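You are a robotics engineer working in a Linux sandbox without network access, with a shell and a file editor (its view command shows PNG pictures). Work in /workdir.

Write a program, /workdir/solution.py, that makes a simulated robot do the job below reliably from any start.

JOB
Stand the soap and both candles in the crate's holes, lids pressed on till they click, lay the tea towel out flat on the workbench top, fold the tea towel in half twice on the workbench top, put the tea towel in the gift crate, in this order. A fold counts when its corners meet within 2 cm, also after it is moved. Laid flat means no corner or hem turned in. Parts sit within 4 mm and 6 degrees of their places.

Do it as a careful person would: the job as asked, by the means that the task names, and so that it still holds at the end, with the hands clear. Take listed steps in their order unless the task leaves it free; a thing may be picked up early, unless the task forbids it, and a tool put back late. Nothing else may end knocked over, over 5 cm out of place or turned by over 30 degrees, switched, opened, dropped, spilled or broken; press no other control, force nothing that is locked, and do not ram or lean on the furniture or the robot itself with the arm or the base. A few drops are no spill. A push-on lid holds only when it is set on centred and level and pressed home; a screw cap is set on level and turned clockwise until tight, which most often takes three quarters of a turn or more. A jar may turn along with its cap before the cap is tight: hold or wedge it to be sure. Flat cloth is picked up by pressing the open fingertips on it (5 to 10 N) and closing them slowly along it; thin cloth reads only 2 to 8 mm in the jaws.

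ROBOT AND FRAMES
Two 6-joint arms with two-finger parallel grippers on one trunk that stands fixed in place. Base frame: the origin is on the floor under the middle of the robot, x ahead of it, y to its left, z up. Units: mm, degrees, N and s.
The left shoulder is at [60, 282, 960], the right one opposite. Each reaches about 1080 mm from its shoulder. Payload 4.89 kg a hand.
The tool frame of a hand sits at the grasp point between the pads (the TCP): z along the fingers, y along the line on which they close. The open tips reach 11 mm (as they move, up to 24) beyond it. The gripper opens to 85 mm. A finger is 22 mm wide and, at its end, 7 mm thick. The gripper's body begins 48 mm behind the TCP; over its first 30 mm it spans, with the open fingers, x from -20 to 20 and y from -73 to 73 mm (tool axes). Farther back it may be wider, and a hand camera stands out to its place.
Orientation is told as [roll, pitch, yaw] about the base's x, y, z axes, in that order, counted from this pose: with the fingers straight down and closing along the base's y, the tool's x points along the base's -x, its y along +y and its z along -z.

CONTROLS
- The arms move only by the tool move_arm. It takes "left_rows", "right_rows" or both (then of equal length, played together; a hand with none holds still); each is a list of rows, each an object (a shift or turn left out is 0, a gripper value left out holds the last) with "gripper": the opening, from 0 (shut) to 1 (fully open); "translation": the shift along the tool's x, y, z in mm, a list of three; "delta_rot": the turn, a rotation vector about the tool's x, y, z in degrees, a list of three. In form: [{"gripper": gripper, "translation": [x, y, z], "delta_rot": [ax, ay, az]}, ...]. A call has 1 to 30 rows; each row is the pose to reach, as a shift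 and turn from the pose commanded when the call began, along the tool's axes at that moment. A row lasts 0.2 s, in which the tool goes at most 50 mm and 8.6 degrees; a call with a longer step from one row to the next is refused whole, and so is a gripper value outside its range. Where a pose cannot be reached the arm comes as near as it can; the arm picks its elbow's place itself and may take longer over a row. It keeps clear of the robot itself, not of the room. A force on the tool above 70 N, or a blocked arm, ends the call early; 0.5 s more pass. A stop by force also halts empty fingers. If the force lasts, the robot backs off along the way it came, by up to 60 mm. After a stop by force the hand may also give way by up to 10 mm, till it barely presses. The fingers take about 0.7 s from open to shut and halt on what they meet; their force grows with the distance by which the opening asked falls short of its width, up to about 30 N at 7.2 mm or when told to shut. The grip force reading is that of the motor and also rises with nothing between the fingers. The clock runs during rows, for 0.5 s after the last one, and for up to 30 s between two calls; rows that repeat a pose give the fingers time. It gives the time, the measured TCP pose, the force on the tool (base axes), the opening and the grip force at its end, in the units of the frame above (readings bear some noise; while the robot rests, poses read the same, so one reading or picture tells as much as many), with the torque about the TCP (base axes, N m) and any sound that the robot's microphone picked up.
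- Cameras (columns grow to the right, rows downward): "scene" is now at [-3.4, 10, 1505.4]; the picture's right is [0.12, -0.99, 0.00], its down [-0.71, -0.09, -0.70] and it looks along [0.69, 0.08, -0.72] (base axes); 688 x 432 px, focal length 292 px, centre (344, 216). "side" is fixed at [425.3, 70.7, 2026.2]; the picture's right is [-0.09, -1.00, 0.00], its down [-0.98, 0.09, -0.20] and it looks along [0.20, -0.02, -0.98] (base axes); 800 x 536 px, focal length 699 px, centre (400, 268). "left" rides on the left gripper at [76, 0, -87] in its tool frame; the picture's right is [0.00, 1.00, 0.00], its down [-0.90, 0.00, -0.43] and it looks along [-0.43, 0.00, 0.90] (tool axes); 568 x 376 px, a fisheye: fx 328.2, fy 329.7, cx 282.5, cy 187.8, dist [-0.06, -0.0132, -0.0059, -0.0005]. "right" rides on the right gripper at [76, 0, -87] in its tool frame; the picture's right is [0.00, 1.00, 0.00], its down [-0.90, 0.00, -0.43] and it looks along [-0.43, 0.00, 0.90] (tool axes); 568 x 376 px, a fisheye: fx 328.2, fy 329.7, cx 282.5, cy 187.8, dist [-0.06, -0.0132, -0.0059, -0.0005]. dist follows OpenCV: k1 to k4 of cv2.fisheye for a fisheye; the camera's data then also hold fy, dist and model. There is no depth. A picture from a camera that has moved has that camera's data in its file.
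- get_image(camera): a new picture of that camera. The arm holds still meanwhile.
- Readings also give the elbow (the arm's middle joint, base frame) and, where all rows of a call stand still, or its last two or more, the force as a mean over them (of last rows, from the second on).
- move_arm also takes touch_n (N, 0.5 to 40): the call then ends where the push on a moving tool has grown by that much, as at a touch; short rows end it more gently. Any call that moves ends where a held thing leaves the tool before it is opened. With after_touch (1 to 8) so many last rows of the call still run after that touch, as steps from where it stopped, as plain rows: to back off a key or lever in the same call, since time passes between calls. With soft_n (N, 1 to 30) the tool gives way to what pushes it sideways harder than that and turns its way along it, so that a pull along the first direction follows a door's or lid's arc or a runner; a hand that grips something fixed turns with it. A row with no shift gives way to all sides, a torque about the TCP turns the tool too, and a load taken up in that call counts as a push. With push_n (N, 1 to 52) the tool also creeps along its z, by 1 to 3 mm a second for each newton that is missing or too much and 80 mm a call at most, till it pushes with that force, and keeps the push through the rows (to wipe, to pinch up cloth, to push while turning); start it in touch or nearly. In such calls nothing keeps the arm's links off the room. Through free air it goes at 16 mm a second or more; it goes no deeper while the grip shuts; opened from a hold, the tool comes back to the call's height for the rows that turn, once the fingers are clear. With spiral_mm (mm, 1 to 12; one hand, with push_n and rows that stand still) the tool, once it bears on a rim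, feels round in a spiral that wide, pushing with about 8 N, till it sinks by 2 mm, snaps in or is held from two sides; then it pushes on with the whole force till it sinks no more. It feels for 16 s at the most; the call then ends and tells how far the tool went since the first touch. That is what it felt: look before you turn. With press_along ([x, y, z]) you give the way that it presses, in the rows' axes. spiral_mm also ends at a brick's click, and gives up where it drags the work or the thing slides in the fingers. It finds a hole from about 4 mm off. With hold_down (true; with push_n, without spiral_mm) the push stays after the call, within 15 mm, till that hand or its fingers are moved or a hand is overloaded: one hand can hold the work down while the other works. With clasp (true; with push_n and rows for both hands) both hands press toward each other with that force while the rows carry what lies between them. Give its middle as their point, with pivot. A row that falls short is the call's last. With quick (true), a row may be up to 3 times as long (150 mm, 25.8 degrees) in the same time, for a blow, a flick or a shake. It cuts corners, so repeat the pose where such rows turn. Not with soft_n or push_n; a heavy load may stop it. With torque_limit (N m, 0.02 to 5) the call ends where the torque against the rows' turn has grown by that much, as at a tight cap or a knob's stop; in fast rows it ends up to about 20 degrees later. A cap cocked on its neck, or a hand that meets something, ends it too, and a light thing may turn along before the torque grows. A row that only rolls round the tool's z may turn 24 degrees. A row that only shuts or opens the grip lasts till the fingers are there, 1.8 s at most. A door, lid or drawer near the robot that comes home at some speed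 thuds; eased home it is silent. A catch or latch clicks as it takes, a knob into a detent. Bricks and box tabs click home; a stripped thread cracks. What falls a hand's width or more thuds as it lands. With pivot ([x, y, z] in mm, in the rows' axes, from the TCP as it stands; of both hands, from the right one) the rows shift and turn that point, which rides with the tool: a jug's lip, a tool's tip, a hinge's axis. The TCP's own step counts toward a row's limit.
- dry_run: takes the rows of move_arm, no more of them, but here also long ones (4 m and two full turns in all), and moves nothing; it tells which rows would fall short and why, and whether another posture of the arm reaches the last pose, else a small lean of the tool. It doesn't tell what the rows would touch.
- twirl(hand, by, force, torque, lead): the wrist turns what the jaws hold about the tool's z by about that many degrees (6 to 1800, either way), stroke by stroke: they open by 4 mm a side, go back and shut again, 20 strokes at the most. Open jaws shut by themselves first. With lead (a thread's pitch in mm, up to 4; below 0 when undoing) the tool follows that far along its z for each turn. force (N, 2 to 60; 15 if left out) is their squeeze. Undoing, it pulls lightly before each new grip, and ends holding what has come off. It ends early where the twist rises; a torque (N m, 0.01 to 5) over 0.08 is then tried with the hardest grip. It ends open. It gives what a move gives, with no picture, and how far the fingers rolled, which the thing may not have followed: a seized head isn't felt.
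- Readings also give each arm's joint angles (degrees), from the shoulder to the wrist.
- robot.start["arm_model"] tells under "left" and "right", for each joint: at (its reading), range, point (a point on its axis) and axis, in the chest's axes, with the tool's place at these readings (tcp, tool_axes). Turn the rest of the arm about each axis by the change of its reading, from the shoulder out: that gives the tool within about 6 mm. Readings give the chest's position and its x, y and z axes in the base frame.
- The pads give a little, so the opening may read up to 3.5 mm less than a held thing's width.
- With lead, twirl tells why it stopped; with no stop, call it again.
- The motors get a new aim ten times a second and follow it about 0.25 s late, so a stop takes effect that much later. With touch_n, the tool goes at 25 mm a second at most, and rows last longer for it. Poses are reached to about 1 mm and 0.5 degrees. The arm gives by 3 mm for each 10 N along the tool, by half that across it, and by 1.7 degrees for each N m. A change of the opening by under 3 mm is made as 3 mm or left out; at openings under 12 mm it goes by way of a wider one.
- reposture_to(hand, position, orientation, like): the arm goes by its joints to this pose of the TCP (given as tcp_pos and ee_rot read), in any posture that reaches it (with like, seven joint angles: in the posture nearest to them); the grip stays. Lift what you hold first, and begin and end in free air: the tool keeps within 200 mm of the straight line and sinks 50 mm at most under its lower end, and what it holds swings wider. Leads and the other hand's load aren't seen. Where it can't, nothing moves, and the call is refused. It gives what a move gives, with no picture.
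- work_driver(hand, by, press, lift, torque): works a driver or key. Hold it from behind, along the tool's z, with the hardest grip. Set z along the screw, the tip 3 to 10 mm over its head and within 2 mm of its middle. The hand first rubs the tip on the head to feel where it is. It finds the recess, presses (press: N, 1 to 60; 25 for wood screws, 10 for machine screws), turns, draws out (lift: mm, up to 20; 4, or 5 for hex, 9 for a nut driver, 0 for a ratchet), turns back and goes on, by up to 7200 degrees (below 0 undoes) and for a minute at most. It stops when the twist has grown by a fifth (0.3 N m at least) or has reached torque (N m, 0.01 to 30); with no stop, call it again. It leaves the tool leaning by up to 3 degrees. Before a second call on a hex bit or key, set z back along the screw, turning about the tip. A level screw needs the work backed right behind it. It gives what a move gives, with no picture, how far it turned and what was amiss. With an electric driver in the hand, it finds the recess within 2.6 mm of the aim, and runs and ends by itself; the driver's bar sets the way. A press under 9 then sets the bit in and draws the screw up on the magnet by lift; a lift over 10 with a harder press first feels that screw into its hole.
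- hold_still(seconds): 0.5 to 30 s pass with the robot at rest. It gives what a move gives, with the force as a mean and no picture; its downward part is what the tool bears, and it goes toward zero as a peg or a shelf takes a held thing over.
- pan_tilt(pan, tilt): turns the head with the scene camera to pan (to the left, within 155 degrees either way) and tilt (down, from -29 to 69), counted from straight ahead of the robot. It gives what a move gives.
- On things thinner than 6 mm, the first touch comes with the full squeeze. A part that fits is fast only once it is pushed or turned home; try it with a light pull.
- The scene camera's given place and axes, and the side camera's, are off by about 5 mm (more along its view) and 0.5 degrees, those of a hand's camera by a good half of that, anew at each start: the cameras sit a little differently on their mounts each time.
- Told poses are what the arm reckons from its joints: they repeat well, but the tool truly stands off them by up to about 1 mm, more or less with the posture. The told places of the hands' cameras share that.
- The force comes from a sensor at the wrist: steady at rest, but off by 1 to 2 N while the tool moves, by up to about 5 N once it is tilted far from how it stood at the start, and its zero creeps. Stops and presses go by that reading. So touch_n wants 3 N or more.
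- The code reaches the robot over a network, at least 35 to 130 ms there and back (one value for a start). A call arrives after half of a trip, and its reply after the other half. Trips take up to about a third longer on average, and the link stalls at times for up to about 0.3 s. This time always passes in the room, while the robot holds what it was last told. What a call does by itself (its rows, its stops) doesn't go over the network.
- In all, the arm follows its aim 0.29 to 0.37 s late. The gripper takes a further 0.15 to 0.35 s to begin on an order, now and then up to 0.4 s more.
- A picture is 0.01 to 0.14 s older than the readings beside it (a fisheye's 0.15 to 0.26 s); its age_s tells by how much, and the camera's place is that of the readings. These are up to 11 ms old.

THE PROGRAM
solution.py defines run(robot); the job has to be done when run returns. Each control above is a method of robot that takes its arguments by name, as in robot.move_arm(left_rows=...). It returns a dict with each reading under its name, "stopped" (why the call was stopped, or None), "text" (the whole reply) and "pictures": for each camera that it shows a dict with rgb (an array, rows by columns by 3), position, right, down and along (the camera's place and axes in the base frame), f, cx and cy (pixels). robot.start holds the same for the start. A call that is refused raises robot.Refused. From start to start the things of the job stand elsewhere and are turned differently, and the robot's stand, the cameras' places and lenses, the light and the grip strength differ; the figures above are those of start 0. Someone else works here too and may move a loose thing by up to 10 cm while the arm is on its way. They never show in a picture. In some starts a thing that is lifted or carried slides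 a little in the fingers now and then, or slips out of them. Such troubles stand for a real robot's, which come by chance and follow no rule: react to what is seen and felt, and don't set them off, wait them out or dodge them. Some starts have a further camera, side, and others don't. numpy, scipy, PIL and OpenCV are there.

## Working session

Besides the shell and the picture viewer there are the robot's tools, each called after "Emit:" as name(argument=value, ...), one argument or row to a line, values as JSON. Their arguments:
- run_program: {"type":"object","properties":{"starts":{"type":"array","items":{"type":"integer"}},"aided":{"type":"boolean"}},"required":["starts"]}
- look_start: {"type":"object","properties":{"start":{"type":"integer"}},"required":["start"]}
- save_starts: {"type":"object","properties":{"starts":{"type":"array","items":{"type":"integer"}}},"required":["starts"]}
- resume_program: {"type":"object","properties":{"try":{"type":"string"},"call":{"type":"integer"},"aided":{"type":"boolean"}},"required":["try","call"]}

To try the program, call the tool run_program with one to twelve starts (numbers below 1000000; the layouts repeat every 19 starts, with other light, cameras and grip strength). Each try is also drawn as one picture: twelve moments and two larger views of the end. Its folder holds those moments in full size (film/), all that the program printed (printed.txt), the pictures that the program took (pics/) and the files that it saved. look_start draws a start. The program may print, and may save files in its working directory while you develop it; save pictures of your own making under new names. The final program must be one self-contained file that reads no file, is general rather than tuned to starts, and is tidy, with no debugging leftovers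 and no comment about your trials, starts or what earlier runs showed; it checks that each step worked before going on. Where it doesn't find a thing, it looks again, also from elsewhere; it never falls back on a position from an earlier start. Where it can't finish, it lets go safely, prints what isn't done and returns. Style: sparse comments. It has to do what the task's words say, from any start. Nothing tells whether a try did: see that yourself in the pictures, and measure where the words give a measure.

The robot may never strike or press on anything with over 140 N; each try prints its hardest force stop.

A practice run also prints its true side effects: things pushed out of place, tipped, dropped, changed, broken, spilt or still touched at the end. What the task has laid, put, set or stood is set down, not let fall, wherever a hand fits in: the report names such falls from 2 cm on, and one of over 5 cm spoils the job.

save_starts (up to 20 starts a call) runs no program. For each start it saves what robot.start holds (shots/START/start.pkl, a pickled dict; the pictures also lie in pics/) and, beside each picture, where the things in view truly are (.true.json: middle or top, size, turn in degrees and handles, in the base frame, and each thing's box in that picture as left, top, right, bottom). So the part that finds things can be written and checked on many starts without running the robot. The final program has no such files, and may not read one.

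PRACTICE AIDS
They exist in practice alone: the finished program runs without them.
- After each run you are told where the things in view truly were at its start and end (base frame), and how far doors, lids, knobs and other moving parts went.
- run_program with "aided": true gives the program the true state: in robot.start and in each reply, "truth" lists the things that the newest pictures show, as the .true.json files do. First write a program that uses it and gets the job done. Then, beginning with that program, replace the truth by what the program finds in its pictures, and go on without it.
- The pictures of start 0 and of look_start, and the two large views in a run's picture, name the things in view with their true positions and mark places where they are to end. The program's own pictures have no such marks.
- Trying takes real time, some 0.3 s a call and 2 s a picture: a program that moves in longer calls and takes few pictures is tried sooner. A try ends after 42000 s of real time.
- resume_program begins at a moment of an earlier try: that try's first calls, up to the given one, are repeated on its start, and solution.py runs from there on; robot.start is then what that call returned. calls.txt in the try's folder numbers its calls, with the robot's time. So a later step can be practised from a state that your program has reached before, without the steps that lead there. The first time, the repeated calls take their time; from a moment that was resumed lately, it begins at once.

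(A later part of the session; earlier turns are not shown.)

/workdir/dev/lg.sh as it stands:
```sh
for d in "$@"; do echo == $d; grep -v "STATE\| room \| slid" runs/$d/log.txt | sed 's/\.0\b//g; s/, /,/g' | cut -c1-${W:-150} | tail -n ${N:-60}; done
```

View /workdir/runs/031_start0/film.png

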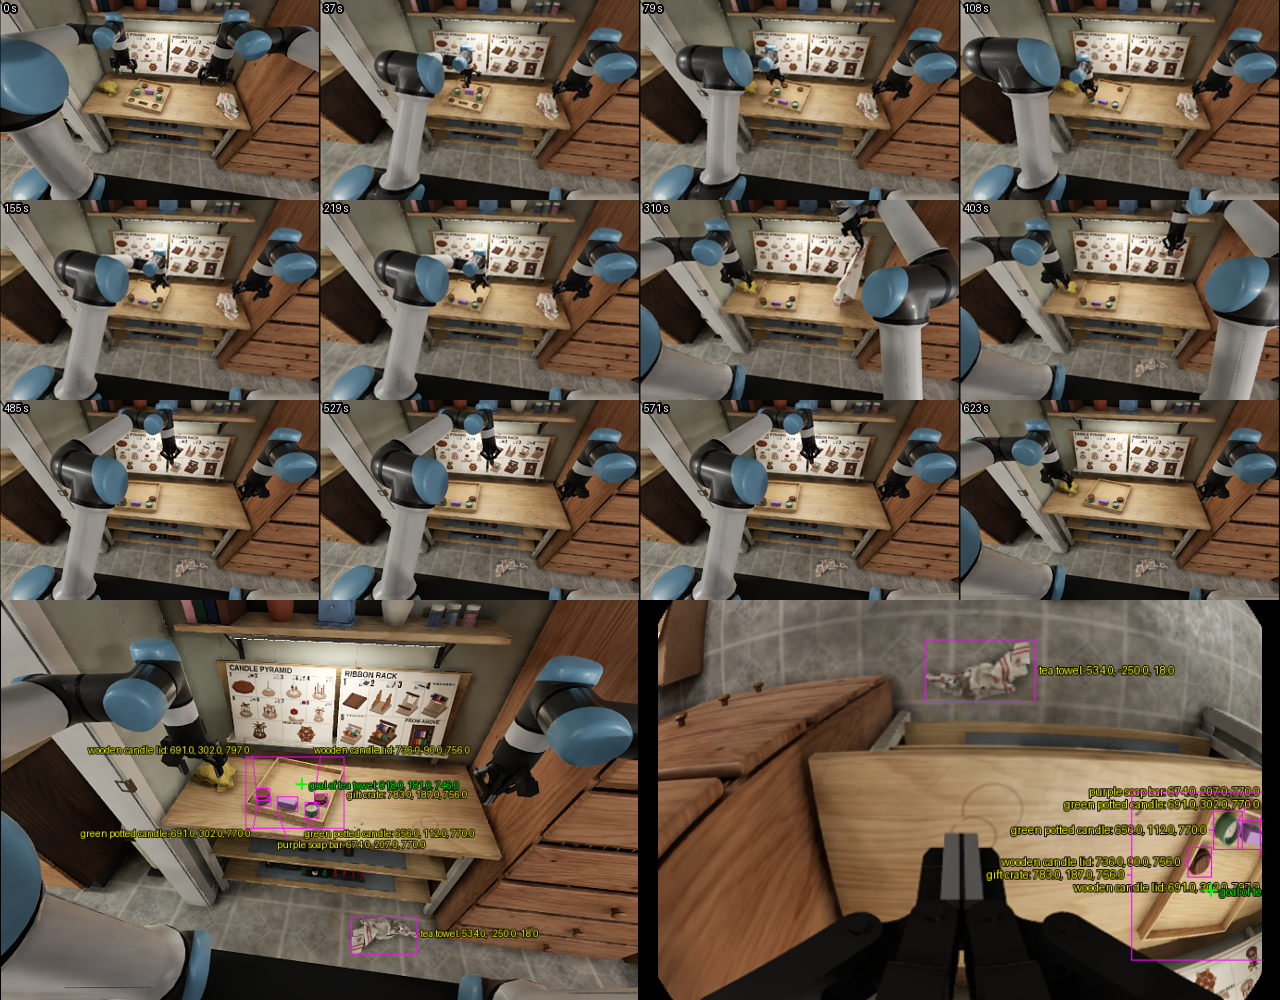

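```bash
cd /workdir && N=300 W=140 bash dev/lg.sh 031_start3 031_start5 | grep -v "aim\|touch\|survey \[[0-9]\| take " 
```

```text
== 031_start3
70 c35 press -0.2
119 c62 lid 26 -0.5 snap
147 c77 lid 26 -0.7 snap
189 c100 TW survey [[238,142,1],[379,166,1],[290,224,24],[113,174,1]] 0.2 67
189 c100 frame [110.3,121.4] [261,130.5,255.4,162.8] skew 40.2 stray 53.5 blunt 74.6
204 c104 pinched right 3.9
219 c110 TW hang [[200,256,334],[260,316,62],[189,382,140],[182,298,581]] 0.1 592
219 c110 end [243,330,70]
234 c114 TW trail [[213,48,154],[242,352,1],[142,222,2],[190,114,397]] 0.2 409
253 c120 pinched left 8.1
265 c123 span 474.1 True [[0,-3,0],[0,5,-0]] [2.5,2.5]
271 c126 span 477 True [[1,-4,-0],[0,5,-0]] [2.5,2.5]
280 c130 TW before [[320,208,100],[343,612,265],[323,484,124],[353,78,332]] 0.2 341
303 c138 TW survey [[205,204,1],[-7,618,1],[158,486,1],[-41,104,-78]] 0.5 18
303 c138 draw back [[125.5,474.9],[312,478.9]] [[174.8,212.7],[312.1,208.7]]
318 c143 wiped [[0.9,0.2,1.2],[0.6,-0.1,1.7]] [[-2,0,6],[-1,1,4]]
327 c148 TW survey [[341,196,1],[186,640,1],[344,486,1],[89,144,9]] 0.6 25
327 c148 frame [50.6,127.9] [285.2,436.7,271.7,493.6] skew 45.1 stray 76.8 blunt 104.9
345 c154 pinched right 2
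356 c159 TW hang [[179,318,549],[195,304,130],[132,352,32],[208,396,276]] 0.1 570
356 c159 end [131,330,22]
371 c163 TW trail [[173,130,409],[190,194,1],[105,320,4],[209,228,144]] 0.1 432
385 c169 pinched left 12
398 c172 span 489.1 True [[0,-4,-0],[-0,4,0]] [3.9,1.7]
404 c175 span 492.2 True [[0,-4,0],[-0,6,0]] [3.6,1.7]
415 c179 halves [148,85] [64.30000305175781,1187.199951171875]
415 c180 TW laid [[299,122,35],[184,546,2],[295,630,31],[91,274,1]] 0.5 86
425 c185 apex right [([-26,11],False)]
435 c189 pinched right 2.5
444 c192 span 419 True [[0,-4,0],[1,5,1]] [3.6,2.5]
450 c195 span 419.1 True [[0,-3,-0],[0,4,-0]] [3.6,2.5]
458 c199 TW before [[343,176,61],[332,542,156],[334,564,288],[333,96,317]] 0.1 346
480 c207 TW survey [[252,176,1],[119,576,1],[-6,522,-186],[-9,88,-39]] 0.6 28
480 c207 draw back [[92.1,559.8],[264.7,563.8]] [[224.6,188.2],[315.2,184.2]]
495 c212 wiped [[0.7,0.3,1.4],[0.7,-0.1,1.1]] [[-0,-1,4],[-1,2,5]]
503 c217 TW survey [[341,172,1],[289,582,1],[-19,580,-25],[24,108,1]] 0.9 26
503 c217 draw back [[264.8,561.4],[317.8,565.4]] [[315,184.1],[315.2,180.1]]
513 c221 wiped [[0.7,0.3,1.1],[1,0.8,1.4]] [[-1,-0,5],[0,2,5]]
524 c229 TW survey [[341,160,1],[343,584,1],[19,610,1],[20,134,1]] 1 24
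524 c229 frame [4,130.8] [303.6,439.6,335.4,484] skew 18.3 stray 32 blunt 40.8
542 c235 pinched right 2.8
557 c241 TW hang [[215,352,34],[241,308,314],[187,310,582],[212,314,124]] 0.1 588
557 c241 end [221,330,26]
572 c245 TW trail [[198,334,11],[249,88,178],[190,122,440],[222,126,1]] 0.2 449
590 c251 pinched left 2.8
606 c255 span 550.7 True [[1,-4,-0],[0,6,-0]] [2.8,2.8]
617 c259 halves [130,156] [419.70001220703125,787.4000244140625]
617 c260 TW laid [[314,614,52],[173,220,1],[313,44,68],[118,438,14]] 0.4 78
627 c265 apex right []
627 c265 TROUBLE the towel's corner was not found
627 c266 TW trouble [[315,614,53],[178,230,1],[351,80,4],[114,450,14]] 0.5 70
639 c273 TW survey [[333,598,1],[178,230,1],[351,80,4],[114,450,14]] 0.6 39
639 c273 frame [151.6,53.3] [236.9,544.7,240.1,544.6] skew 1.3 stray 97.8 blunt 135.2
649 c277 pinched right 2.5
664 c283 TW hang [[128,330,315],[167,324,38],[229,344,130],[190,318,574]] 0.1 587
664 c283 end [139,330,46]
678 c287 TW trail [[108,98,160],[181,322,1],[241,240,1],[191,128,409]] 0.2 426
694 c293 pinched left 2
705 c296 span 470.4 True [[0,-3,-0],[-0,4,-0]] [2,2.5]
711 c299 span 471.5 True [[0,-4,-0],[-1,4,0]] [2,2.5]
720 c303 TW before [[333,134,66],[308,570,124],[376,550,248],[354,98,323]] 0.1 335
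742 c311 TW survey [[226,124,1],[168,568,1],[72,544,4],[-1,90,13]] 0.7 15
742 c311 draw back [[153.4,556.7],[291.8,560.7]] [[200.9,139.7],[317,135.7]]
755 c315 wiped [[0.3,0.1,1.1],[-0.9,-0.3,2.4]] [[-2,0,4],[-2,0,6]]
764 c320 TW survey [[340,118,1],[310,574,1],[206,552,3],[112,100,11]] 0.8 19
764 c320 frame [70,105.2] [270.1,481.7,218.7,479.5] skew 30.2 stray 12.4 blunt 18.2
784 c326 pinched right 2.8
795 c331 TW hang [[175,322,562],[138,338,137],[172,424,43],[138,330,282]] 0.1 577
795 c331 end [167,330,6]
810 c335 TW trail [[176,130,442],[122,136,22],[148,320,1],[149,122,156]] 0.2 458
825 c341 pinched left 2.5
842 c345 span 573.1 True [[0,-4,0],[-1,4,-1]] [2.5,2.8]
854 c350 halves [155,102] [270.6000061035156,1095]
854 c351 TW laid [[301,34,51],[153,422,18],[287,620,48],[95,220,1]] 0.5 74
865 c356 apex right [([-11,7],True)]
880 c360 pinched right 4.5
890 c363 span 442.2 True [[0,-2,-0],[0,4,0]] [2.5,2.5]
895 c366 span 441.6 True [[1,-2,-1],[-1,3,1]] [2.5,2.5]
904 c370 TW before [[361,90,54],[333,544,61],[337,570,304],[344,104,307]] 0.1 331
925 c378 TW survey [[262,86,1],[246,544,1],[-8,566,-44],[-8,106,-46]] 0.9 9
925 c378 draw back [[227.4,532],[305.4,536]] [[238.5,106.1],[316.5,102.1]]
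936 c382 wiped [[-0.1,0,1.2],[0.6,-0.8,3.6]] [[-2,0,6],[-1,-0,3]]
954 c392 TROUBLE the towel was not found
954 c393 TW trouble [[331,88,1],[323,546,1],[16,568,1],[7,100,1]] 1 7
969 c402 TROUBLE the towel was not found
969 c403 TW trouble [[331,88,1],[323,546,1],[16,568,1],[7,100,1]] 1 7
984 c412 TROUBLE the towel was not found
984 c413 TW trouble [[331,88,1],[323,546,1],[16,568,1],[7,100,1]] 1 7
999 c422 TROUBLE the towel was not found
999 c423 TW trouble [[331,88,1],[323,546,1],[16,568,1],[7,100,1]] 1 7
1014 c432 TROUBLE the towel was not found
1014 c433 TW trouble [[331,88,1],[323,546,1],[16,568,1],[7,100,1]] 1 7
1029 c442 TROUBLE the towel was not found
1029 c443 TW trouble [[331,88,1],[323,546,1],[16,568,1],[7,100,1]] 1 7
1044 c452 TROUBLE the towel was not found
1044 c453 TW trouble [[331,88,1],[323,546,1],[16,568,1],[7,100,1]] 1 7
1059 c462 TROUBLE the towel was not found
1059 c463 TW trouble [[331,88,1],[323,546,1],[16,568,1],[7,100,1]] 1 7
1074 c472 TROUBLE the towel was not found
1074 c473 TW trouble [[331,88,1],[323,546,1],[16,568,1],[7,100,1]] 1 7
1074 c473 TROUBLE the towel could not be laid flat
== 031_start5
109 c57 press 3.3
126 c58 spiral 3.1
131 c59 TROUBLE the lid did not go in
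162 c76 lid 26 -0.3 snap
190 c91 lid 26 -0.3 snap
291 c136 TW survey [[194,138,1],[320,210,1],[176,222,37],[70,106,1]] 0.2 68
291 c136 frame [78.8,66.7] [242.7,119.3,260.7,161.2] skew 20.1 stray 52.7 blunt 71.6
295 c138 TROUBLE the towel is not where it was
295 c139 TW trouble [[194,138,1],[320,210,1],[176,222,37],[70,106,1]] 0.2 68
300 c143 TW survey [[194,138,1],[320,210,1],[176,222,37],[70,106,1]] 0.2 68
300 c143 frame [78.5,66.3] [241.5,119.1,257.9,162.7] skew 24.9 stray 56.7 blunt 71.2
304 c145 TROUBLE the towel is not where it was
304 c146 TW trouble [[194,138,1],[320,210,1],[176,222,37],[70,106,1]] 0.2 68
309 c150 TW survey [[194,138,1],[320,210,1],[176,222,37],[70,106,1]] 0.2 68
309 c150 frame [78.8,67.1] [242.8,120.3,258,160.1] skew 22.1 stray 52 blunt 70.1
326 c155 pinched right 8
339 c162 TW survey [[254,410,1],[384,348,1],[298,484,42],[126,458,1]] 0.2 51
339 c162 frame [333.5,312.6] [156.7,259.8,149.3,264.8] skew 100.6 stray 45.1 blunt 77.4
352 c168 pinched right 0
352 c168 TROUBLE the towel slipped out
352 c169 TW trouble [[254,410,1],[384,348,1],[294,484,41],[142,484,1]] 0.2 51
361 c175 TW survey [[254,410,1],[384,348,1],[298,484,41],[128,482,1]] 0.2 51
361 c175 frame [238.1,280.7] [179.4,202.4,186.4,237.2] skew 60.3 stray 57.9 blunt 75.7
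380 c179 pinched right 6.4
394 c184 TW hang [[218,402,122],[256,374,496],[220,350,475],[114,338,115]] 0.1 577
394 c184 end [167,330,80]
407 c188 TW trail [[202,352,13],[260,158,295],[216,142,275],[84,280,1]] 0.2 382
425 c194 pinched left 6.4
438 c197 span 487.7 True [[1,-4,0],[-1,3,-0]] [2,4]
443 c200 span 488 True [[0,-4,0],[-1,4,-1]] [2,4]
453 c204 TW before [[352,526,307],[350,64,197],[372,150,272],[338,414,64]] 0.2 325
476 c212 TW survey [[-38,488,-83],[92,74,1],[-22,150,-109],[194,414,2]] 0.4 26
476 c212 draw back [[162,395.8],[314.8,399.8]] [[58.6,82.6],[311.5,78.6]]
494 c217 wiped [[1.1,-0.1,1.3],[0.2,-2,2.8]] [[-1,0,4],[-4,-0,7]]
503 c222 TW survey [[72,456,15],[342,74,1],[46,60,1],[344,416,3]] 0.6 29
503 c222 frame [43.3,5.3] [285.6,398.6,286.2,440.8] skew 4.5 stray 84.5 blunt 42.8
515 c226 pinched right 2
533 c232 pinched left 6.8
545 c236 span 459.6 True [[1,-2,0],[-1,3,-1]] [2.4,2]
550 c239 span 459.5 True [[-0,-3,0],[-1,4,-1]] [2.4,2]
560 c243 TW before [[346,512,325],[356,38,305],[346,36,31],[358,506,40]] 0.1 329
592 c257 TW survey [[-8,500,-58],[-20,40,-49],[266,34,2],[256,512,1]] 0.9 5
592 c257 draw back [[233.8,488.7],[311.8,492.7]] [[246.3,52.8],[318.3,48.8]]
603 c261 wiped [[0.5,-0.7,1.4],[-0.3,-0.4,4.7]] [[-2,0,4],[-3,-2,1]]
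612 c266 TW survey [[16,558,1],[-22,90,-44],[270,40,2],[338,512,1]] 1 5
612 c266 draw back [[307.5,493.3],[316.6,497.3]] [[248.6,63.5],[300.7,59.5]]
623 c270 wiped [[0.2,-0.8,1.3],[-0.1,-2.2,2.7]] [[-1,-1,5],[-4,0,6]]
632 c275 TW survey [[20,530,1],[-4,56,1],[324,38,2],[346,514,1]] 1 4
632 c275 frame [-8.3,52.7] [329,478.8,328.5,479.7] skew 4.6 stray 4 blunt 16.3
646 c281 pinched right 2.4
658 c285 pinched left 0
658 c285 TROUBLE the towel slipped out
658 c286 TW trouble [[36,524,1],[16,46,1],[314,40,26],[346,490,10]] 0.9 26
679 c297 TW survey [[38,524,1],[16,46,1],[326,36,18],[362,484,1]] 1 18
679 c297 frame [1.4,43.5] [319.7,449.9,325.7,485.2] skew 0.7 stray 18.5 blunt 28.6
683 c299 TROUBLE the towel is not where it was
683 c300 TW trouble [[38,524,1],[16,46,1],[326,36,18],[362,484,1]] 1 18
691 c307 TW survey [[38,524,1],[16,46,1],[326,36,18],[362,484,1]] 1 18
691 c307 frame [1,43.9] [320.4,450.7,326.2,485] skew 1.8 stray 17.3 blunt 28.2
704 c313 pinched right 2.4
718 c319 pinched left 2
729 c323 span 433.2 True [[0,-3,0],[-1,3,-0]] [1.6,2.4]
734 c326 span 432.7 True [[0,-3,0],[-0,2,-1]] [1.6,2.4]
744 c330 TW before [[388,494,44],[338,42,44],[330,30,332],[360,490,300]] 0.2 332
767 c338 TW survey [[226,524,2],[252,48,1],[-2,76,19],[-20,498,-86]] 0.8 19
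767 c338 draw back [[202.6,501.2],[305.6,505.2]] [[227.9,68.5],[318.5,64.5]]
779 c342 wiped [[-0.4,-1.8,1.5],[-0.2,-2.5,2.3]] [[-1,-2,4],[-3,2,5]]
788 c347 TW survey [[330,520,4],[344,46,1],[20,36,1],[6,508,1]] 1 7
788 c347 draw back [[306.4,499.6],[316.1,503.6]] [[319.3,64.9],[317.8,60.9]]
797 c351 wiped [[0.8,-1.3,1.5],[0.5,-0.9,2.4]] [[-1,-2,4],[-1,3,5]]
807 c356 TW survey [[340,518,4],[346,46,1],[22,38,1],[14,512,1]] 1 7
807 c356 frame [17.6,37.1] [323.4,479.5,328.2,476.2] skew 3.9 stray 3.2 blunt 2
814 c358 line -179 (0,180) (-10,10) (24,35,(-10,20))
832 c365 TW pinch [[328,518,4],[336,46,2],[10,56,1],[2,490,1]] 1 17
841 c368 TW pinch [[340,498,2],[348,66,1],[22,54,1],[14,492,1]] 0.9 18
841 c368 pinched {'left': 2.8,'right': 4.8} [[0,-0,4],[1,0,3]]
851 c371 TW hung [[352,182,26],[346,174,26],[24,152,20],[28,174,19]] 0.1 260
851 c371 [2.8,2.8]
859 c374 TW down [[346,218,1],[344,216,3],[18,214,4],[20,216,2]] 0.5 26
872 c380 TW survey [[346,218,1],[344,216,3],[18,214,4],[20,216,2]] 0.5 10
872 c380 frame [14.7,211.1] [332.7,241,329.4,239.2] skew 2.6 stray 4.1 blunt 9.5
876 c382 line 91 (0,0) (0,0) (0,35,(0,0))
892 c388 TW pinch [[346,240,1],[344,236,3],[20,236,4],[22,238,2]] 0.5 33
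899 c391 TW pinch [[314,222,1],[310,220,3],[54,216,3],[58,218,1]] 0.4 34
899 c391 pinched {'left': 6,'right': 4.8} [[1,-1,13],[1,1,14]]
905 c393 TW hung [[298,218,28],[314,218,34],[286,210,30],[292,216,26]] 0.1 191
905 c393 [3.6,4.8]
910 c395 TW down [[236,218,3],[234,216,10],[220,208,5],[234,214,1]] 0.2 38
924 c401 TW survey [[236,218,3],[236,216,9],[220,208,5],[234,214,1]] 0.2 24
924 c401 frame [67.2,209.3] [169.3,244.6,163,244.4] skew 3.2 stray 6.8 blunt 9.4
924 c401 bring [0,0]
```

```bash
cd /workdir && N=300 W=130 bash dev/lg.sh 031_start4 031_start9 031_start11 | grep -v "aim\|touch\|survey \[[0-9]\| take \|wiped\|not found\|,-7[0-9][0-9]\]\]\|pinched" | awk '{k=$3" "$4" "$5" "$6; if(k!=p)print; p=k}' | cut -d' ' -f2- 
```

```text
031_start4
c57 press 3.8
c58 spiral 1.1
c63 lid 26 -0.5 snap
c74 press 2.3
c79 lid 26 -0.4 snap
c88 TW survey [[240,121,1],[382,159,1],[268,203,29],[116,129,1]] 0.2 72
c88 frame [115.2,85.6] [248.8,144.6,258.7,127.9] skew 31.3 stray 43.2 blunt 44.2
c98 TW hang [[124,229,338],[244,345,57],[192,357,143],[200,309,582]] 0.1 603
c98 end [241,330,50]
c102 TW trail [[180,33,180],[236,313,1],[190,250,2],[194,116,415]] 0.2 439
c111 span 502.6 True [[0,-4,-1],[0,4,-0]] [2.1,2.4]
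c114 span 510.3 True [[-0,-5,-0],[-0,5,0]] [2.1,2.4]
c118 halves [109,156] [1067.300048828125,616]
c119 TW laid [[148,233,17],[304,650,35],[108,469,1],[322,91,66]] 0.4 89
c124 apex left [([1,-17],True)]
c126 TROUBLE the towel is not where it was
c127 TW trouble [[136,191,17],[398,564,8],[112,447,1],[320,85,64]] 0.5 91
c134 TW survey [[136,191,17],[398,564,8],[112,447,1],[314,68,24]] 0.6 26
c134 frame [65.1,83] [272.7,523.5,257.8,523.3] skew 6.7 stray 96.6 blunt 133.4
c143 TW hang [[178,317,550],[130,321,116],[210,357,19],[208,371,301]] 0.1 578
c143 end [157,330,6]
c148 TW trail [[172,127,430],[118,160,1],[196,332,1],[236,127,177]] 0.2 456
c158 span 527.5 True [[0,-5,-0],[0,5,0]] [4.5,2.1]
c162 halves [136,128] [735.2999877929688,839.2999877929688]
c163 TW laid [[298,87,39],[136,516,1],[296,640,58],[122,254,8]] 0.4 79
c168 apex right [([20,18],True)]
c177 span 429.7 True [[0,-2,0],[-0,2,0]] [4.5,2.4]
c180 span 430.3 True [[0,-3,0],[1,3,0]] [4.5,2.4]
c184 TW before [[386,145,85],[316,425,154],[334,586,317],[330,116,306]] 0.1 333
c192 TW survey [[208,133,3],[108,423,1],[-8,590,4],[-18,138,-46]] 0.4 31
c192 draw back [[14.5,555.3],[237.5,559.3]] [[204.8,162.3],[321.8,158.3]]
c202 TW survey [[322,128,6],[252,395,1],[224,599,4],[50,164,3]] 0.4 34
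c202 frame [44.4,152.3] [293.3,408.1,271.3,487.9] skew 73.5 stray 137.8 blunt 219.9
c214 span 464.9 True [[-0,-3,-1],[-1,3,-0]] [2.4,2.1]
c217 span 465.1 True [[-0,-3,-0],[-0,3,0]] [2.4,2.1]
c221 TW before [[380,150,71],[324,392,155],[368,582,304],[344,109,301]] 0.2 329
c229 TW survey [[214,135,21],[120,396,1],[22,583,1],[-2,113,1]] 0.4 29
c229 draw back [[13.1,551.2],[223.1,555.2]] [[212.2,150.2],[324.2,146.2]]
c239 TW survey [[324,129,11],[248,368,1],[244,580,1],[46,152,1]] 0.4 33
c239 frame [43.6,140.7] [296.2,403,281,490.1] skew 74.6 stray 141 blunt 221.2
c251 span 456.9 True [[0,-3,1],[0,3,0]] [2.4,2.1]
c254 span 456.6 True [[0,-2,-0],[-0,3,0]] [2.4,2.1]
c258 TW before [[376,166,54],[322,366,165],[332,589,325],[344,116,301]] 0.1 331
c266 TW survey [[246,164,26],[106,373,1],[14,595,5],[2,126,1]] 0.4 31
c266 draw back [[10.1,562.4],[233.3,566.4]] [[221.1,168.7],[312.8,164.7]]
c276 TW survey [[344,157,13],[214,358,1],[250,594,1],[24,181,1]] 0.4 34
c276 frame [45.9,83.1] [310,474.5,310,474.5] skew 0 stray 144.6 blunt 201
c286 TW hang [[178,381,69],[124,321,329],[162,303,542],[196,388,159]] 0.1 585
c286 end [181,330,40]
c290 TW trail [[224,309,4],[124,142,174],[156,115,391],[172,195,6]] 0.2 433
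c300 span 543 True [[0,-5,-0],[-0,6,0]] [2.4,1.8]
c304 halves [130,110] [1085.5999755859375,1010.2999877929688]
c305 TW laid [[322,620,69],[122,265,1],[298,46,41],[130,434,1]] 0.4 80
c310 apex right []
c311 TW trouble [[322,621,69],[126,270,1],[308,84,1],[120,448,1]] 0.5 79
c318 TW survey [[314,632,8],[126,270,1],[308,84,1],[120,448,1]] 0.5 41
c318 frame [110.4,81.1] [223.7,552.5,226.2,552.5] skew 0.9 stray 101.9 blunt 142.9
c328 TW hang [[232,373,321],[114,385,57],[152,336,133],[188,311,560]] 0.1 578
c328 end [117,330,10]
c333 TW trail [[242,166,194],[132,265,13],[166,141,3],[186,119,434]] 0.2 453
c342 span 501.3 True [[0,-3,-0],[0,3,0]] [2.4,2.4]
c345 span 505.7 True [[-0,-4,-1],[-0,4,0]] [2.4,2.4]
c349 halves [161,80] [104.4000015258789,984.0999755859375]
c350 TW laid [[80,217,1],[278,614,13],[192,533,1],[312,99,46]] 0.5 73
c355 apex right [([-31,-34],True)]
c362 span 463.4 True [[-0,-3,0],[0,2,0]] [2.4,2.4]
c365 span 464.2 True [[-0,-3,-0],[-0,3,1]] [2.4,2.4]
c369 TW before [[332,95,313],[328,544,248],[348,615,133],[338,153,58]] 0.1 338
c377 TW survey [[-8,106,-21],[38,551,1],[172,620,1],[250,155,1]] 0.8 13
c377 draw back [[154.9,596.5],[291.9,600.5]] [[223.6,171.6],[314.8,167.6]]
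c389 TW survey [[16,125,2],[70,570,1],[312,620,1],[338,148,1]] 0.9 17
c389 frame [0.7,127.2] [339.3,483.6,271.2,475.4] skew 47.7 stray 4.1 blunt 47.4
c400 TW hang [[174,365,295],[122,406,53],[162,308,127],[182,309,547]] 0.2 566
c400 end None
c404 TW hang [[174,365,295],[128,410,53],[156,307,128],[182,308,547]] 0.2 566
c404 end None
c408 TW hang [[174,365,295],[128,410,53],[156,307,128],[182,308,548]] 0.2 567
c408 end None
c412 TW hang [[174,365,295],[128,411,53],[156,307,128],[182,308,548]] 0.2 567
c412 end None
c413 TROUBLE the hanging towel was not seen
c414 TW trouble [[174,364,295],[128,410,53],[156,307,128],[182,308,548]] 0.2 567
c421 TW survey [[238,372,13],[214,401,1],[212,310,1],[244,334,15]] 0.2 68
c421 frame [90.8,327.5] [151.3,188.5,179.4,170.7] skew 2.7 stray 27.2 blunt 30.2
c431 TW hang [[174,373,286],[118,345,320],[160,383,440],[138,436,467]] 0.1 608
c431 end [177,330,288]
c435 TW trail [[170,335,2],[120,283,1],[178,194,29],[178,229,52]] 0.2 204
c450 TW hang [[188,308,569],[224,415,151],[142,290,108],[152,315,307]] 0.1 588
c450 end [107,330,104]
c454 TW trail [[186,118,353],[268,289,1],[158,359,2],[120,100,96]] 0.2 371
c457 TW trouble [[186,118,353],[268,289,1],[158,359,2],[122,125,95]] 0.2 371
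c464 TW survey [[252,122,12],[264,281,1],[154,358,2],[142,110,8]] 0.3 44
c464 frame [126.4,61.4] [133.9,301.6,200,320.4] skew 71.7 stray 44.7 blunt 57.1
c476 TW hang [[166,371,361],[186,285,240],[98,316,327],[198,282,573]] 0.1 589
c476 end [183,330,244]
c480 TW trail [[204,200,12],[190,251,1],[132,201,1],[192,91,219]] 0.2 231
c495 TW hang [[196,316,140],[210,303,547],[198,345,395],[212,396,113]] 0.1 592
c495 end [213,330,76]
c499 TW trail [[148,272,1],[202,111,354],[192,159,197],[230,323,3]] 0.1 401
c508 span 467.8 True [[-0,-4,-0],[-0,3,0]] [3.1,3.1]
c511 span 470 True [[-0,-3,-0],[0,3,0]] [3.1,3.1]
c515 TW before [[338,507,114],[336,90,272],[354,188,177],[364,596,298]] 0.1 340
c569 TROUBLE the towel could not be laid flat
031_start9
c61 lid 26 -0.4 snap
c72 press 1.3
c77 lid 26 -0.4 snap
c116 TW survey [[181,104,1],[290,203,1],[171,196,21],[64,49,1]] 0.2 69
c116 frame [92.4,3.4] [240,133.6,273.7,161.1] skew 8.8 stray 58.5 blunt 70.5
c126 TW hang [[175,257,323],[250,291,48],[128,383,135],[186,299,584]] 0.1 597
c126 end [241,330,66]
c130 TW trail [[201,23,155],[248,356,11],[60,207,2],[186,108,397]] 0.2 415
c139 span 469.6 True [[-0,-5,-0],[1,4,-1]] [2.4,2.4]
c142 span 474.8 True [[0,-5,1],[1,6,-1]] [2.4,2.4]
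c146 TW before [[309,211,103],[359,604,273],[306,491,149],[354,70,325]] 0.2 341
c280 TROUBLE the towel could not be laid flat
031_start11
c46 press 10.9
c47 soft 0
c59 press 1.4
c64 lid 26 -0.3 snap
c102 TW survey [[237,54,1],[362,126,1],[218,136,35],[103,28,1]] 0.2 65
c102 frame [91.7,14] [267.6,118.3,192.2,158.3] skew 99.6 stray 50.9 blunt 26.2
c102 no pose [102.1,30.7] [1,-0]
c103 no pose [304.7,140.4] [-0.1,-1]
c115 TW survey [[243,402,1],[336,468,1],[216,486,27],[97,348,1]] 0.2 56
c115 frame [139.3,302.9] [234.5,172,293.3,106.4] skew 35.1 stray 43 blunt 75.7
c125 TW hang [[189,352,505],[169,310,293],[180,314,592],[245,362,391]] 0.1 592
c125 end [167,330,292]
c129 TW trail [[181,156,94],[141,256,6],[184,126,186],[243,220,1]] 0.1 186
c144 TW hang [[161,402,338],[269,286,361],[115,404,502],[184,318,367]] 0.1 584
c144 end [215,330,346]
c148 TW trail [[186,354,14],[250,232,1],[127,208,25],[168,242,1]] 0.2 124
c163 TW hang [[177,310,612],[155,296,181],[246,398,147],[263,340,328]] 0.1 612
c163 end [223,330,78]
c168 TW trail [[182,124,421],[215,184,1],[220,316,20],[237,120,127]] 0.1 421
c177 span 502.4 True [[0,-4,0],[0,4,0]] [2.5,2.5]
c180 span 504.8 True [[1,-5,0],[0,4,-1]] [2.5,2.5]
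c184 halves [122,117] [439.79998779296875,711.9000244140625]
c185 TW laid [[296,94,102],[126,452,1],[314,576,63],[117,268,1]] 0.4 102
c190 apex right [([15,28],True)]
c197 span 404.5 True [[2,-3,1],[0,2,-1]] [2.5,2.5]
c200 span 405.4 True [[2,-2,2],[-0,3,-0]] [2.5,2.5]
c204 TW before [[354,114,58],[332,326,167],[345,516,335],[346,122,310]] 0.2 336
c212 TW survey [[257,132,3],[104,342,1],[20,516,32],[-2,128,2]] 0.4 32
c212 draw back [[11.7,511.5],[241.6,515.5]] [[230.5,151.5],[314.5,147.5]]
c222 TW survey [[337,122,2],[217,332,1],[246,506,2],[83,174,1]] 0.4 32
c222 frame [45.8,180.1] [296.8,406.9,261.2,416.9] skew 26.9 stray 139 blunt 178.7
c232 TW hang [[275,334,114],[137,352,363],[183,364,570],[166,304,177]] 0.1 595
c232 end [275,330,114]
c236 TW trail [[226,350,4],[132,80,130],[189,170,334],[165,212,2]] 0.1 367
c245 span 458.9 True [[1,-2,1],[-0,3,-1]] [2.5,2.8]
c248 span 466.6 True [[1,-3,0],[-0,3,-0]] [2.5,2.8]
c252 TW before [[332,594,325],[340,182,121],[340,150,322],[338,416,102]] 0.1 343
c366 TROUBLE the towel could not be laid flat
```

```bash
cd /workdir && N=400 W=120 bash dev/lg.sh 031_start7 031_start10 | grep -v "aim\|touch\|survey \[[0-9]\| take \|wiped\|not found\|,-7[0-9][0-9]\]\]\|pinched\|trail\|halves\| end \|press\|draw back" | awk '{k=$3" "$4" "$5" "$6; if(k!=p)print; p=k}' | cut -d' ' -f2- | sed 's/True.*//' 
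```

```text
031_start7
c47 spiral 0.1
c64 lid 26 -0.4 snap
c101 TW survey [[178,140,1],[322,184,1],[203,226,36],[49,144,1]] 0.2 67
c101 frame [29.8,102.6] [258.2,128.4,225,176.8] skew 65 stray 37 blunt 47.8
c111 TW hang [[212,288,327],[175,290,47],[118,358,133],[188,302,579]] 0.1 597
c125 span 531.9 
c130 TW laid [[127,242,14],[305,630,42],[110,452,4],[313,58,63]] 0.5 84
c135 apex left [([5,-4],
c142 span 427.7 
c145 span 427.5 
c149 TW before [[328,322,169],[371,526,61],[339,564,303],[348,102,322]] 0.2 338
c157 TW survey [[109,316,1],[213,538,1],[7,560,1],[8,96,3]] 0.4 32
c167 TW survey [[237,316,1],[316,544,1],[79,526,1],[257,94,1]] 0.4 35
c167 frame [93.4,81.9] [277.4,451.1,277.4,447.3] skew 6.5 stray 138.6 blunt 114.6
c176 TW hang [[245,350,303],[148,416,36],[204,364,118],[182,322,549]] 0.1 577
c192 span 560.8 
c198 TW laid [[116,230,8],[305,612,43],[138,470,1],[312,50,42]] 0.5 74
c203 apex right [([12,7],
c210 span 433.5 
c213 span 434.2 
c217 TW before [[328,108,308],[341,570,306],[351,582,75],[352,108,47]] 0.1 333
c225 TW survey [[8,110,1],[-6,542,-49],[224,590,1],[264,116,1]] 0.8 11
c234 TW survey [[79,108,1],[5,548,1],[321,590,4],[342,114,1]] 0.9 19
c234 frame [27.6,104.9] [315.1,480.5,319.3,471.3] skew 4.9 stray 27.4 blunt 18.9
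c240 TROUBLE the towel slipped out
c241 TW trouble [[100,100,1],[11,540,1],[325,584,3],[347,118,1]] 0.9 19
c247 TW survey [[100,100,1],[11,540,1],[325,584,3],[343,110,2]] 0.9 19
c247 frame [33.6,94.2] [310.6,473,320.1,473.5] skew 6.9 stray 34.2 blunt 33.2
c263 span 432.4 
c266 span 433.3 
c270 TW before [[322,120,22],[315,576,54],[331,550,325],[350,108,313]] 0.1 327
c278 TW survey [[253,112,1],[235,580,6],[-35,552,-53],[-30,120,-56]] 0.8 16
c293 TW survey [[335,108,1],[324,580,6],[3,576,1],[12,102,11]] 1 12
c305 TW survey [[338,108,1],[337,582,6],[16,580,1],[17,108,11]] 1 12
c305 frame [10,105.8] [329.8,480,329.5,478.3] skew 2.6 stray 3.8 blunt 38.6
c319 span 447.1 
c322 span 446.4 
c326 TW before [[346,108,309],[347,560,309],[378,570,39],[323,108,26]] 0.1 325
c334 TW survey [[-19,100,3],[-21,554,25],[253,576,12],[270,102,1]] 0.9 29
c343 TW survey [[70,102,5],[55,562,27],[325,576,12],[338,102,1]] 0.9 27
c343 frame [49.3,101.6] [289.5,480.2,296,467.6] skew 5.8 stray 11.9 blunt 10.7
c355 TW hang [[171,358,142],[152,312,552],[180,286,257],[108,342,29]] 0.1 565
c369 span 534.8 
c371 TROUBLE the towel slipped out
c372 TW trouble [[201,226,1],[152,190,325],[169,190,39],[134,380,6]] 0.2 354
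c381 TW survey [[210,228,1],[241,192,20],[224,142,13],[134,380,6]] 0.3 74
c381 frame [62.6,243] [270.2,238.1,273,171.2] skew 62.6 stray 57.1 blunt 87.2
c391 TW hang [[163,334,425],[134,320,125],[206,360,160],[132,272,502]] 0.1 596
c414 TW hang [[172,332,154],[184,306,568],[169,330,332],[234,370,49]] 0.1 591
c427 span 495.7 
c430 span 499.8 
c435 TW laid [[127,508,1],[314,98,56],[157,248,20],[330,624,23]] 0.4 80
c440 apex right []
c441 TW trouble [[121,542,1],[331,160,1],[162,260,18],[332,622,25]] 0.5 79
c448 TW survey [[121,542,1],[331,160,1],[162,260,18],[346,602,7]] 0.5 46
c448 frame [139.6,125.9] [227.9,458.4,214.8,491.3] skew 25.5 stray 84.5 blunt 122.6
c463 span 531.8 
c468 TW laid [[111,464,1],[302,70,47],[205,202,20],[315,600,42]] 0.4 73
c473 apex left [([14,8],
c480 span 441.8 
c483 span 442.8 
c487 TW before [[332,572,303],[340,108,304],[317,96,93],[366,546,52]] 0.1 330
c495 TW survey [[-15,564,-48],[-29,106,-11],[225,84,1],[256,546,13]] 0.8 15
c510 TW survey [[9,556,1],[3,90,4],[325,80,1],[332,550,8]] 1 10
c525 TW survey [[12,550,1],[14,86,4],[335,80,1],[335,552,8]] 1 10
c525 frame [13.2,82.8] [326.6,482.9,334,472.8] skew 14.2 stray 4.4 blunt 26.2
c535 TW hang [[198,342,127],[169,326,548],[128,358,303],[204,410,35]] 0.1 575
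c539 TW hang [[197,340,127],[169,326,548],[128,358,303],[204,410,35]] 0.1 575
c553 span 530.6 
c558 TW laid [[146,504,1],[297,84,36],[183,256,17],[317,628,28]] 0.4 83
c563 apex left [([43,52],
c572 span 461.6 
c575 span 461.9 
c579 TW before [[337,586,305],[341,112,296],[347,120,45],[368,582,52]] 0.1 332
c587 TW survey [[5,582,2],[-12,128,-41],[263,114,1],[260,582,10]] 0.9 15
c599 TW survey [[41,576,1],[13,108,6],[337,110,1],[330,582,9]] 1 18
c599 frame [27.9,104.5] [312.2,480.7,312.1,477.6] skew 3 stray 7.1 blunt 19.2
c611 TROUBLE the towel slipped out
c612 TW trouble [[64,580,1],[26,108,6],[339,110,1],[346,564,4]] 0.9 24
c626 TW survey [[63,580,1],[26,108,6],[322,106,1],[344,566,9]] 0.9 17
c626 frame [19.3,104.5] [319,463.9,302.9,484] skew 0.2 stray 11.4 blunt 8
c638 span 468.8 
c641 span 469.9 
c645 TW before [[338,580,287],[335,104,299],[341,118,48],[351,584,57]] 0.1 328
c653 TW survey [[24,574,7],[-9,118,-45],[262,118,1],[246,586,9]] 0.9 15
c665 TW survey [[41,580,1],[13,110,5],[336,112,1],[332,586,9]] 1 17
c665 frame [36.9,107.4] [303.5,480.7,310.5,480.2] skew 3.1 stray 3.6 blunt 11.3
c677 TROUBLE the towel slipped out
c678 TW trouble [[71,582,1],[29,108,5],[333,124,0],[346,566,1]] 0.9 23
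c692 TW trouble [[71,580,1],[29,108,5],[335,110,1],[348,562,11]] 0.9 18
c702 TW survey [[71,580,1],[29,108,5],[335,110,1],[348,562,11]] 0.9 18
c702 frame [19,104.7] [313.9,455.6,293.5,484.8] skew 11.9 stray 10.7 blunt 10.3
c704 TROUBLE the towel is not where it was
c705 TW trouble [[71,580,1],[29,108,5],[335,110,1],[348,562,11]] 0.9 18
c705 TROUBLE the towel could not be laid flat
031_start10
c25 soft 3.1
c26 spiral 2.7
c39 spiral 0.6
c68 lid 26 0 snap
c83 lid 26 0.2 snap
c92 TW survey [[219,70,1],[335,154,1],[217,170,22],[93,44,1]] 0.2 72
c92 frame [98.1,16.3] [238.2,152.1,231.4,145.6] skew 32 stray 51.9 blunt 53.8
c101 TW hang [[136,322,332],[211,376,71],[187,304,143],[181,316,569]] 0.1 586
c115 span 542.1 
c120 TW laid [[92,238,6],[288,622,48],[137,446,2],[307,74,55]] 0.5 81
c125 apex right [([-11,0],
c132 span 449.8 
c135 span 450.1 
c139 TW before [[330,106,307],[332,580,302],[342,582,54],[345,114,45]] 0.1 332
c147 TW survey [[-19,112,-45],[-17,572,-60],[211,586,1],[201,124,3]] 0.8 18
c162 TW survey [[35,104,5],[20,574,3],[313,588,1],[295,118,3]] 0.9 17
c162 frame [35,98.9] [296.8,482.4,308.9,479.3] skew 4.8 stray 2.8 blunt 9.9
c175 TROUBLE the towel slipped out
c176 TW trouble [[148,164,128],[189,578,52],[164,604,336],[168,184,299]] 0.2 359
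c185 TW survey [[237,158,9],[166,330,1],[274,196,1],[224,218,25]] 0.2 65
c185 frame [46.4,215.3] [228.3,157.4,194.9,149.8] skew 31.6 stray 17.7 blunt 19.4
c197 TW hang [[221,380,127],[186,284,547],[120,292,363],[127,360,66]] 0.1 590
c210 span 472.9 
c213 span 472.3 
c217 TW before [[362,540,178],[347,88,286],[335,184,125],[347,594,306]] 0.2 339
c225 TW survey [[120,540,2],[23,104,3],[163,200,16],[-26,586,-54]] 0.5 28
c235 TW survey [[336,542,2],[193,100,4],[340,196,15],[119,594,3]] 0.6 27
c235 frame [133.9,107.7] [242.9,466.6,230.9,494.6] skew 71.8 stray 74.2 blunt 98.9
c249 span 453.1 
c252 span 455 
c256 TW before [[329,580,326],[354,126,312],[346,114,45],[322,580,53]] 0.1 327
c264 TW survey [[-3,568,-49],[-51,158,-3],[250,120,15],[234,588,11]] 0.8 17
c279 TW survey [[-5,584,1],[11,112,1],[323,118,15],[318,590,10]] 1 15
c291 TW survey [[12,594,1],[13,120,1],[329,118,13],[334,590,10]] 1 13
c291 frame [12,118.8] [330.4,483.3,328.2,477.1] skew 2.6 stray 3.9 blunt 29.7
c304 TROUBLE the towel slipped out
c305 TW trouble [[62,508,1],[134,164,80],[169,180,360],[336,332,4]] 0.4 360
c314 TW survey [[54,484,1],[208,180,1],[219,178,31],[343,342,6]] 0.4 55
c314 frame [-43.8,276.8] [316.9,224,321.6,246.4] skew 0.9 stray 73.1 blunt 103.6
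c328 TW hang [[183,304,572],[160,312,135],[221,424,52],[240,324,308]] 0.1 589
c344 span 555.7 
c349 TW laid [[314,48,64],[128,448,3],[270,630,65],[130,234,8]] 0.4 78
c354 apex right [([32,0],
c363 span 432.5 
c366 span 432.6 
c370 TW before [[325,98,55],[356,568,43],[306,582,308],[326,120,298]] 0.1 328
c378 TW survey [[265,100,1],[263,574,1],[-31,582,-27],[-17,124,-45]] 0.9 10
c393 TW survey [[333,100,1],[334,574,1],[11,578,11],[11,112,7]] 1 11
c408 TW survey [[337,102,1],[337,578,1],[14,578,11],[15,112,7]] 1 11
c408 frame [14.6,107.1] [325.5,482.1,334.1,475.2] skew 14.1 stray 3.5 blunt 24.2
c420 TROUBLE the towel slipped out
c421 TW trouble [[340,102,1],[342,562,13],[43,586,10],[30,114,7]] 0.9 21
c435 TW survey [[341,102,1],[353,562,1],[43,586,10],[30,114,7]] 0.9 17
c435 frame [21,109.5] [320.2,464,303.8,480] skew 21.3 stray 14 blunt 9
c441 TROUBLE the towel is not where it was
c442 TW trouble [[331,88,1],[356,560,1],[37,580,10],[49,116,1]] 1 18
c454 TW survey [[331,88,1],[356,560,1],[37,580,10],[22,112,4]] 1 11
c454 frame [17.5,105.6] [319.3,480.5,314.1,478.9] skew 21.6 stray 8.8 blunt 5.3
c470 span 445.6 
c473 span 446.7 
c477 TW before [[348,122,305],[350,570,311],[341,566,19],[331,102,52]] 0.1 326
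c485 TW survey [[-54,148,-50],[-31,576,-47],[255,578,1],[229,106,1]] 0.8 16
c500 TW survey [[5,114,16],[11,582,12],[334,578,1],[318,104,1]] 1 16
c515 TW survey [[17,110,16],[14,578,12],[337,580,1],[330,106,1]] 1 16
c515 frame [6.8,101.5] [329.9,482.1,330.1,478.4] skew 2.4 stray 5.4 blunt 19.5
c521 TROUBLE the towel slipped out
c522 TW trouble [[33,96,16],[22,566,12],[345,564,1],[339,114,1]] 1 17
c534 TW survey [[33,96,16],[22,566,12],[345,564,1],[337,100,1]] 1 16
c534 frame [24.2,88.2] [318,468.3,332.9,480.1] skew 1.4 stray 7.1 blunt 17.9
c550 span 443.9 
c553 span 444.1 
c557 TW before [[325,122,60],[311,566,45],[347,576,306],[351,132,303]] 0.1 329
c565 TW survey [[227,92,1],[248,566,1],[-32,562,-56],[15,170,11]] 0.8 22
c580 TW survey [[323,90,1],[334,566,1],[11,568,6],[7,102,10]] 1 11
c595 TW survey [[333,92,1],[339,568,1],[16,566,6],[17,100,10]] 1 11
c595 frame [13.2,92.4] [327.1,481.4,342.1,476.8] skew 11.8 stray 7.3 blunt 34
c603 TW trouble [[347,116,1],[344,564,59],[41,588,5],[30,120,11]] 0.9 59
c604 SHORT [[17,-7,34]] ched as far as the arm can: row 1 (row 1: the arm would meet the other arm; short by 18 mm 
c604 TROUBLE the arm fell short
c605 SHORT [[17,-7,34]] ched as far as the arm can: row 1 (row 1: the arm would meet the other arm; short by 19 mm 
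c605 TROUBLE the arm fell short
```

```bash
cd /workdir && cat dev/mont.py dev/cl.py; ls runs/031_start4 | grep "^v" | tr '\n' ' '
```

```text
import sys,glob
from PIL import Image, ImageDraw
def mont(files,out,cols=3,scale=1.0):
    ims=[Image.open(f).convert('RGB') for f in files]
    w=int(max(i.width for i in ims)*scale);h=int(max(i.height for i in ims)*scale)
    W=Image.new('RGB',(w*min(cols,len(ims)),h*((len(ims)+cols-1)//cols)))
    for k,(i,f) in enumerate(zip(ims,files)):
        i=i.resize((int(i.width*scale),int(i.height*scale)),Image.BICUBIC)
        ImageDraw.Draw(i).text((3,3),f.split('/')[-1],fill='cyan')
        W.paste(i,((k%cols)*w,(k//cols)*h))
    W.save(out)
if __name__=='__main__':
    mont(sys.argv[4:],sys.argv[1],int(sys.argv[2]),float(sys.argv[3]))
from lib import *
# cl.py cols scale run:k,k  -> picture and cloth analysis
ims=[];L=[]
for a in sys.argv[3:]:
    run,ks=a.split(':')
    for k in ks.split(','):
        sh,B=saved(run,int(k)); ims+= [sh.rgb, draw_cloth(Cloth(sh,B))[-400:,-700:]]; L+=[run[4:]+' '+k,'']
sheet(ims,int(sys.argv[1]),labels=L,scale=float(sys.argv[2]))
v088_survey.jpg v098_hang.jpg v102_trail.jpg v119_laid.jpg v127_trouble.jpg v134_survey.jpg v143_hang.jpg v148_trail.jpg v163_laid.jpg v184_before.jpg v192_survey.jpg v202_survey.jpg v221_before.jpg v229_survey.jpg v239_survey.jpg v258_before.jpg v266_survey.jpg v276_survey.jpg v286_hang.jpg v290_trail.jpg v305_laid.jpg v311_trouble.jpg v318_survey.jpg v328_hang.jpg v333_trail.jpg v350_laid.jpg v369_before.jpg v377_survey.jpg v389_survey.jpg v400_hang.jpg v404_hang.jpg v408_hang.jpg v412_hang.jpg v414_trouble.jpg v421_survey.jpg v431_hang.jpg v435_trail.jpg v450_hang.jpg v454_trail.jpg v457_trouble.jpg v464_survey.jpg v476_hang.jpg v480_trail.jpg v495_hang.jpg v499_trail.jpg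 v515_before.jpg v529_trouble.jpg v539_trouble.jpg v549_trouble.jpg v559_trouble.jpg v569_trouble.jpg 
```

```bash
cd /workdir && python3 dev/mont.py viz/m.png 4 0.7 runs/031_start4/v{184,192,202,221,229,239,369,377,389}_* runs/031_start7/v{149,157,167,217,225,234}_* runs/031_start0/v206*
```

```text
(no output)
```

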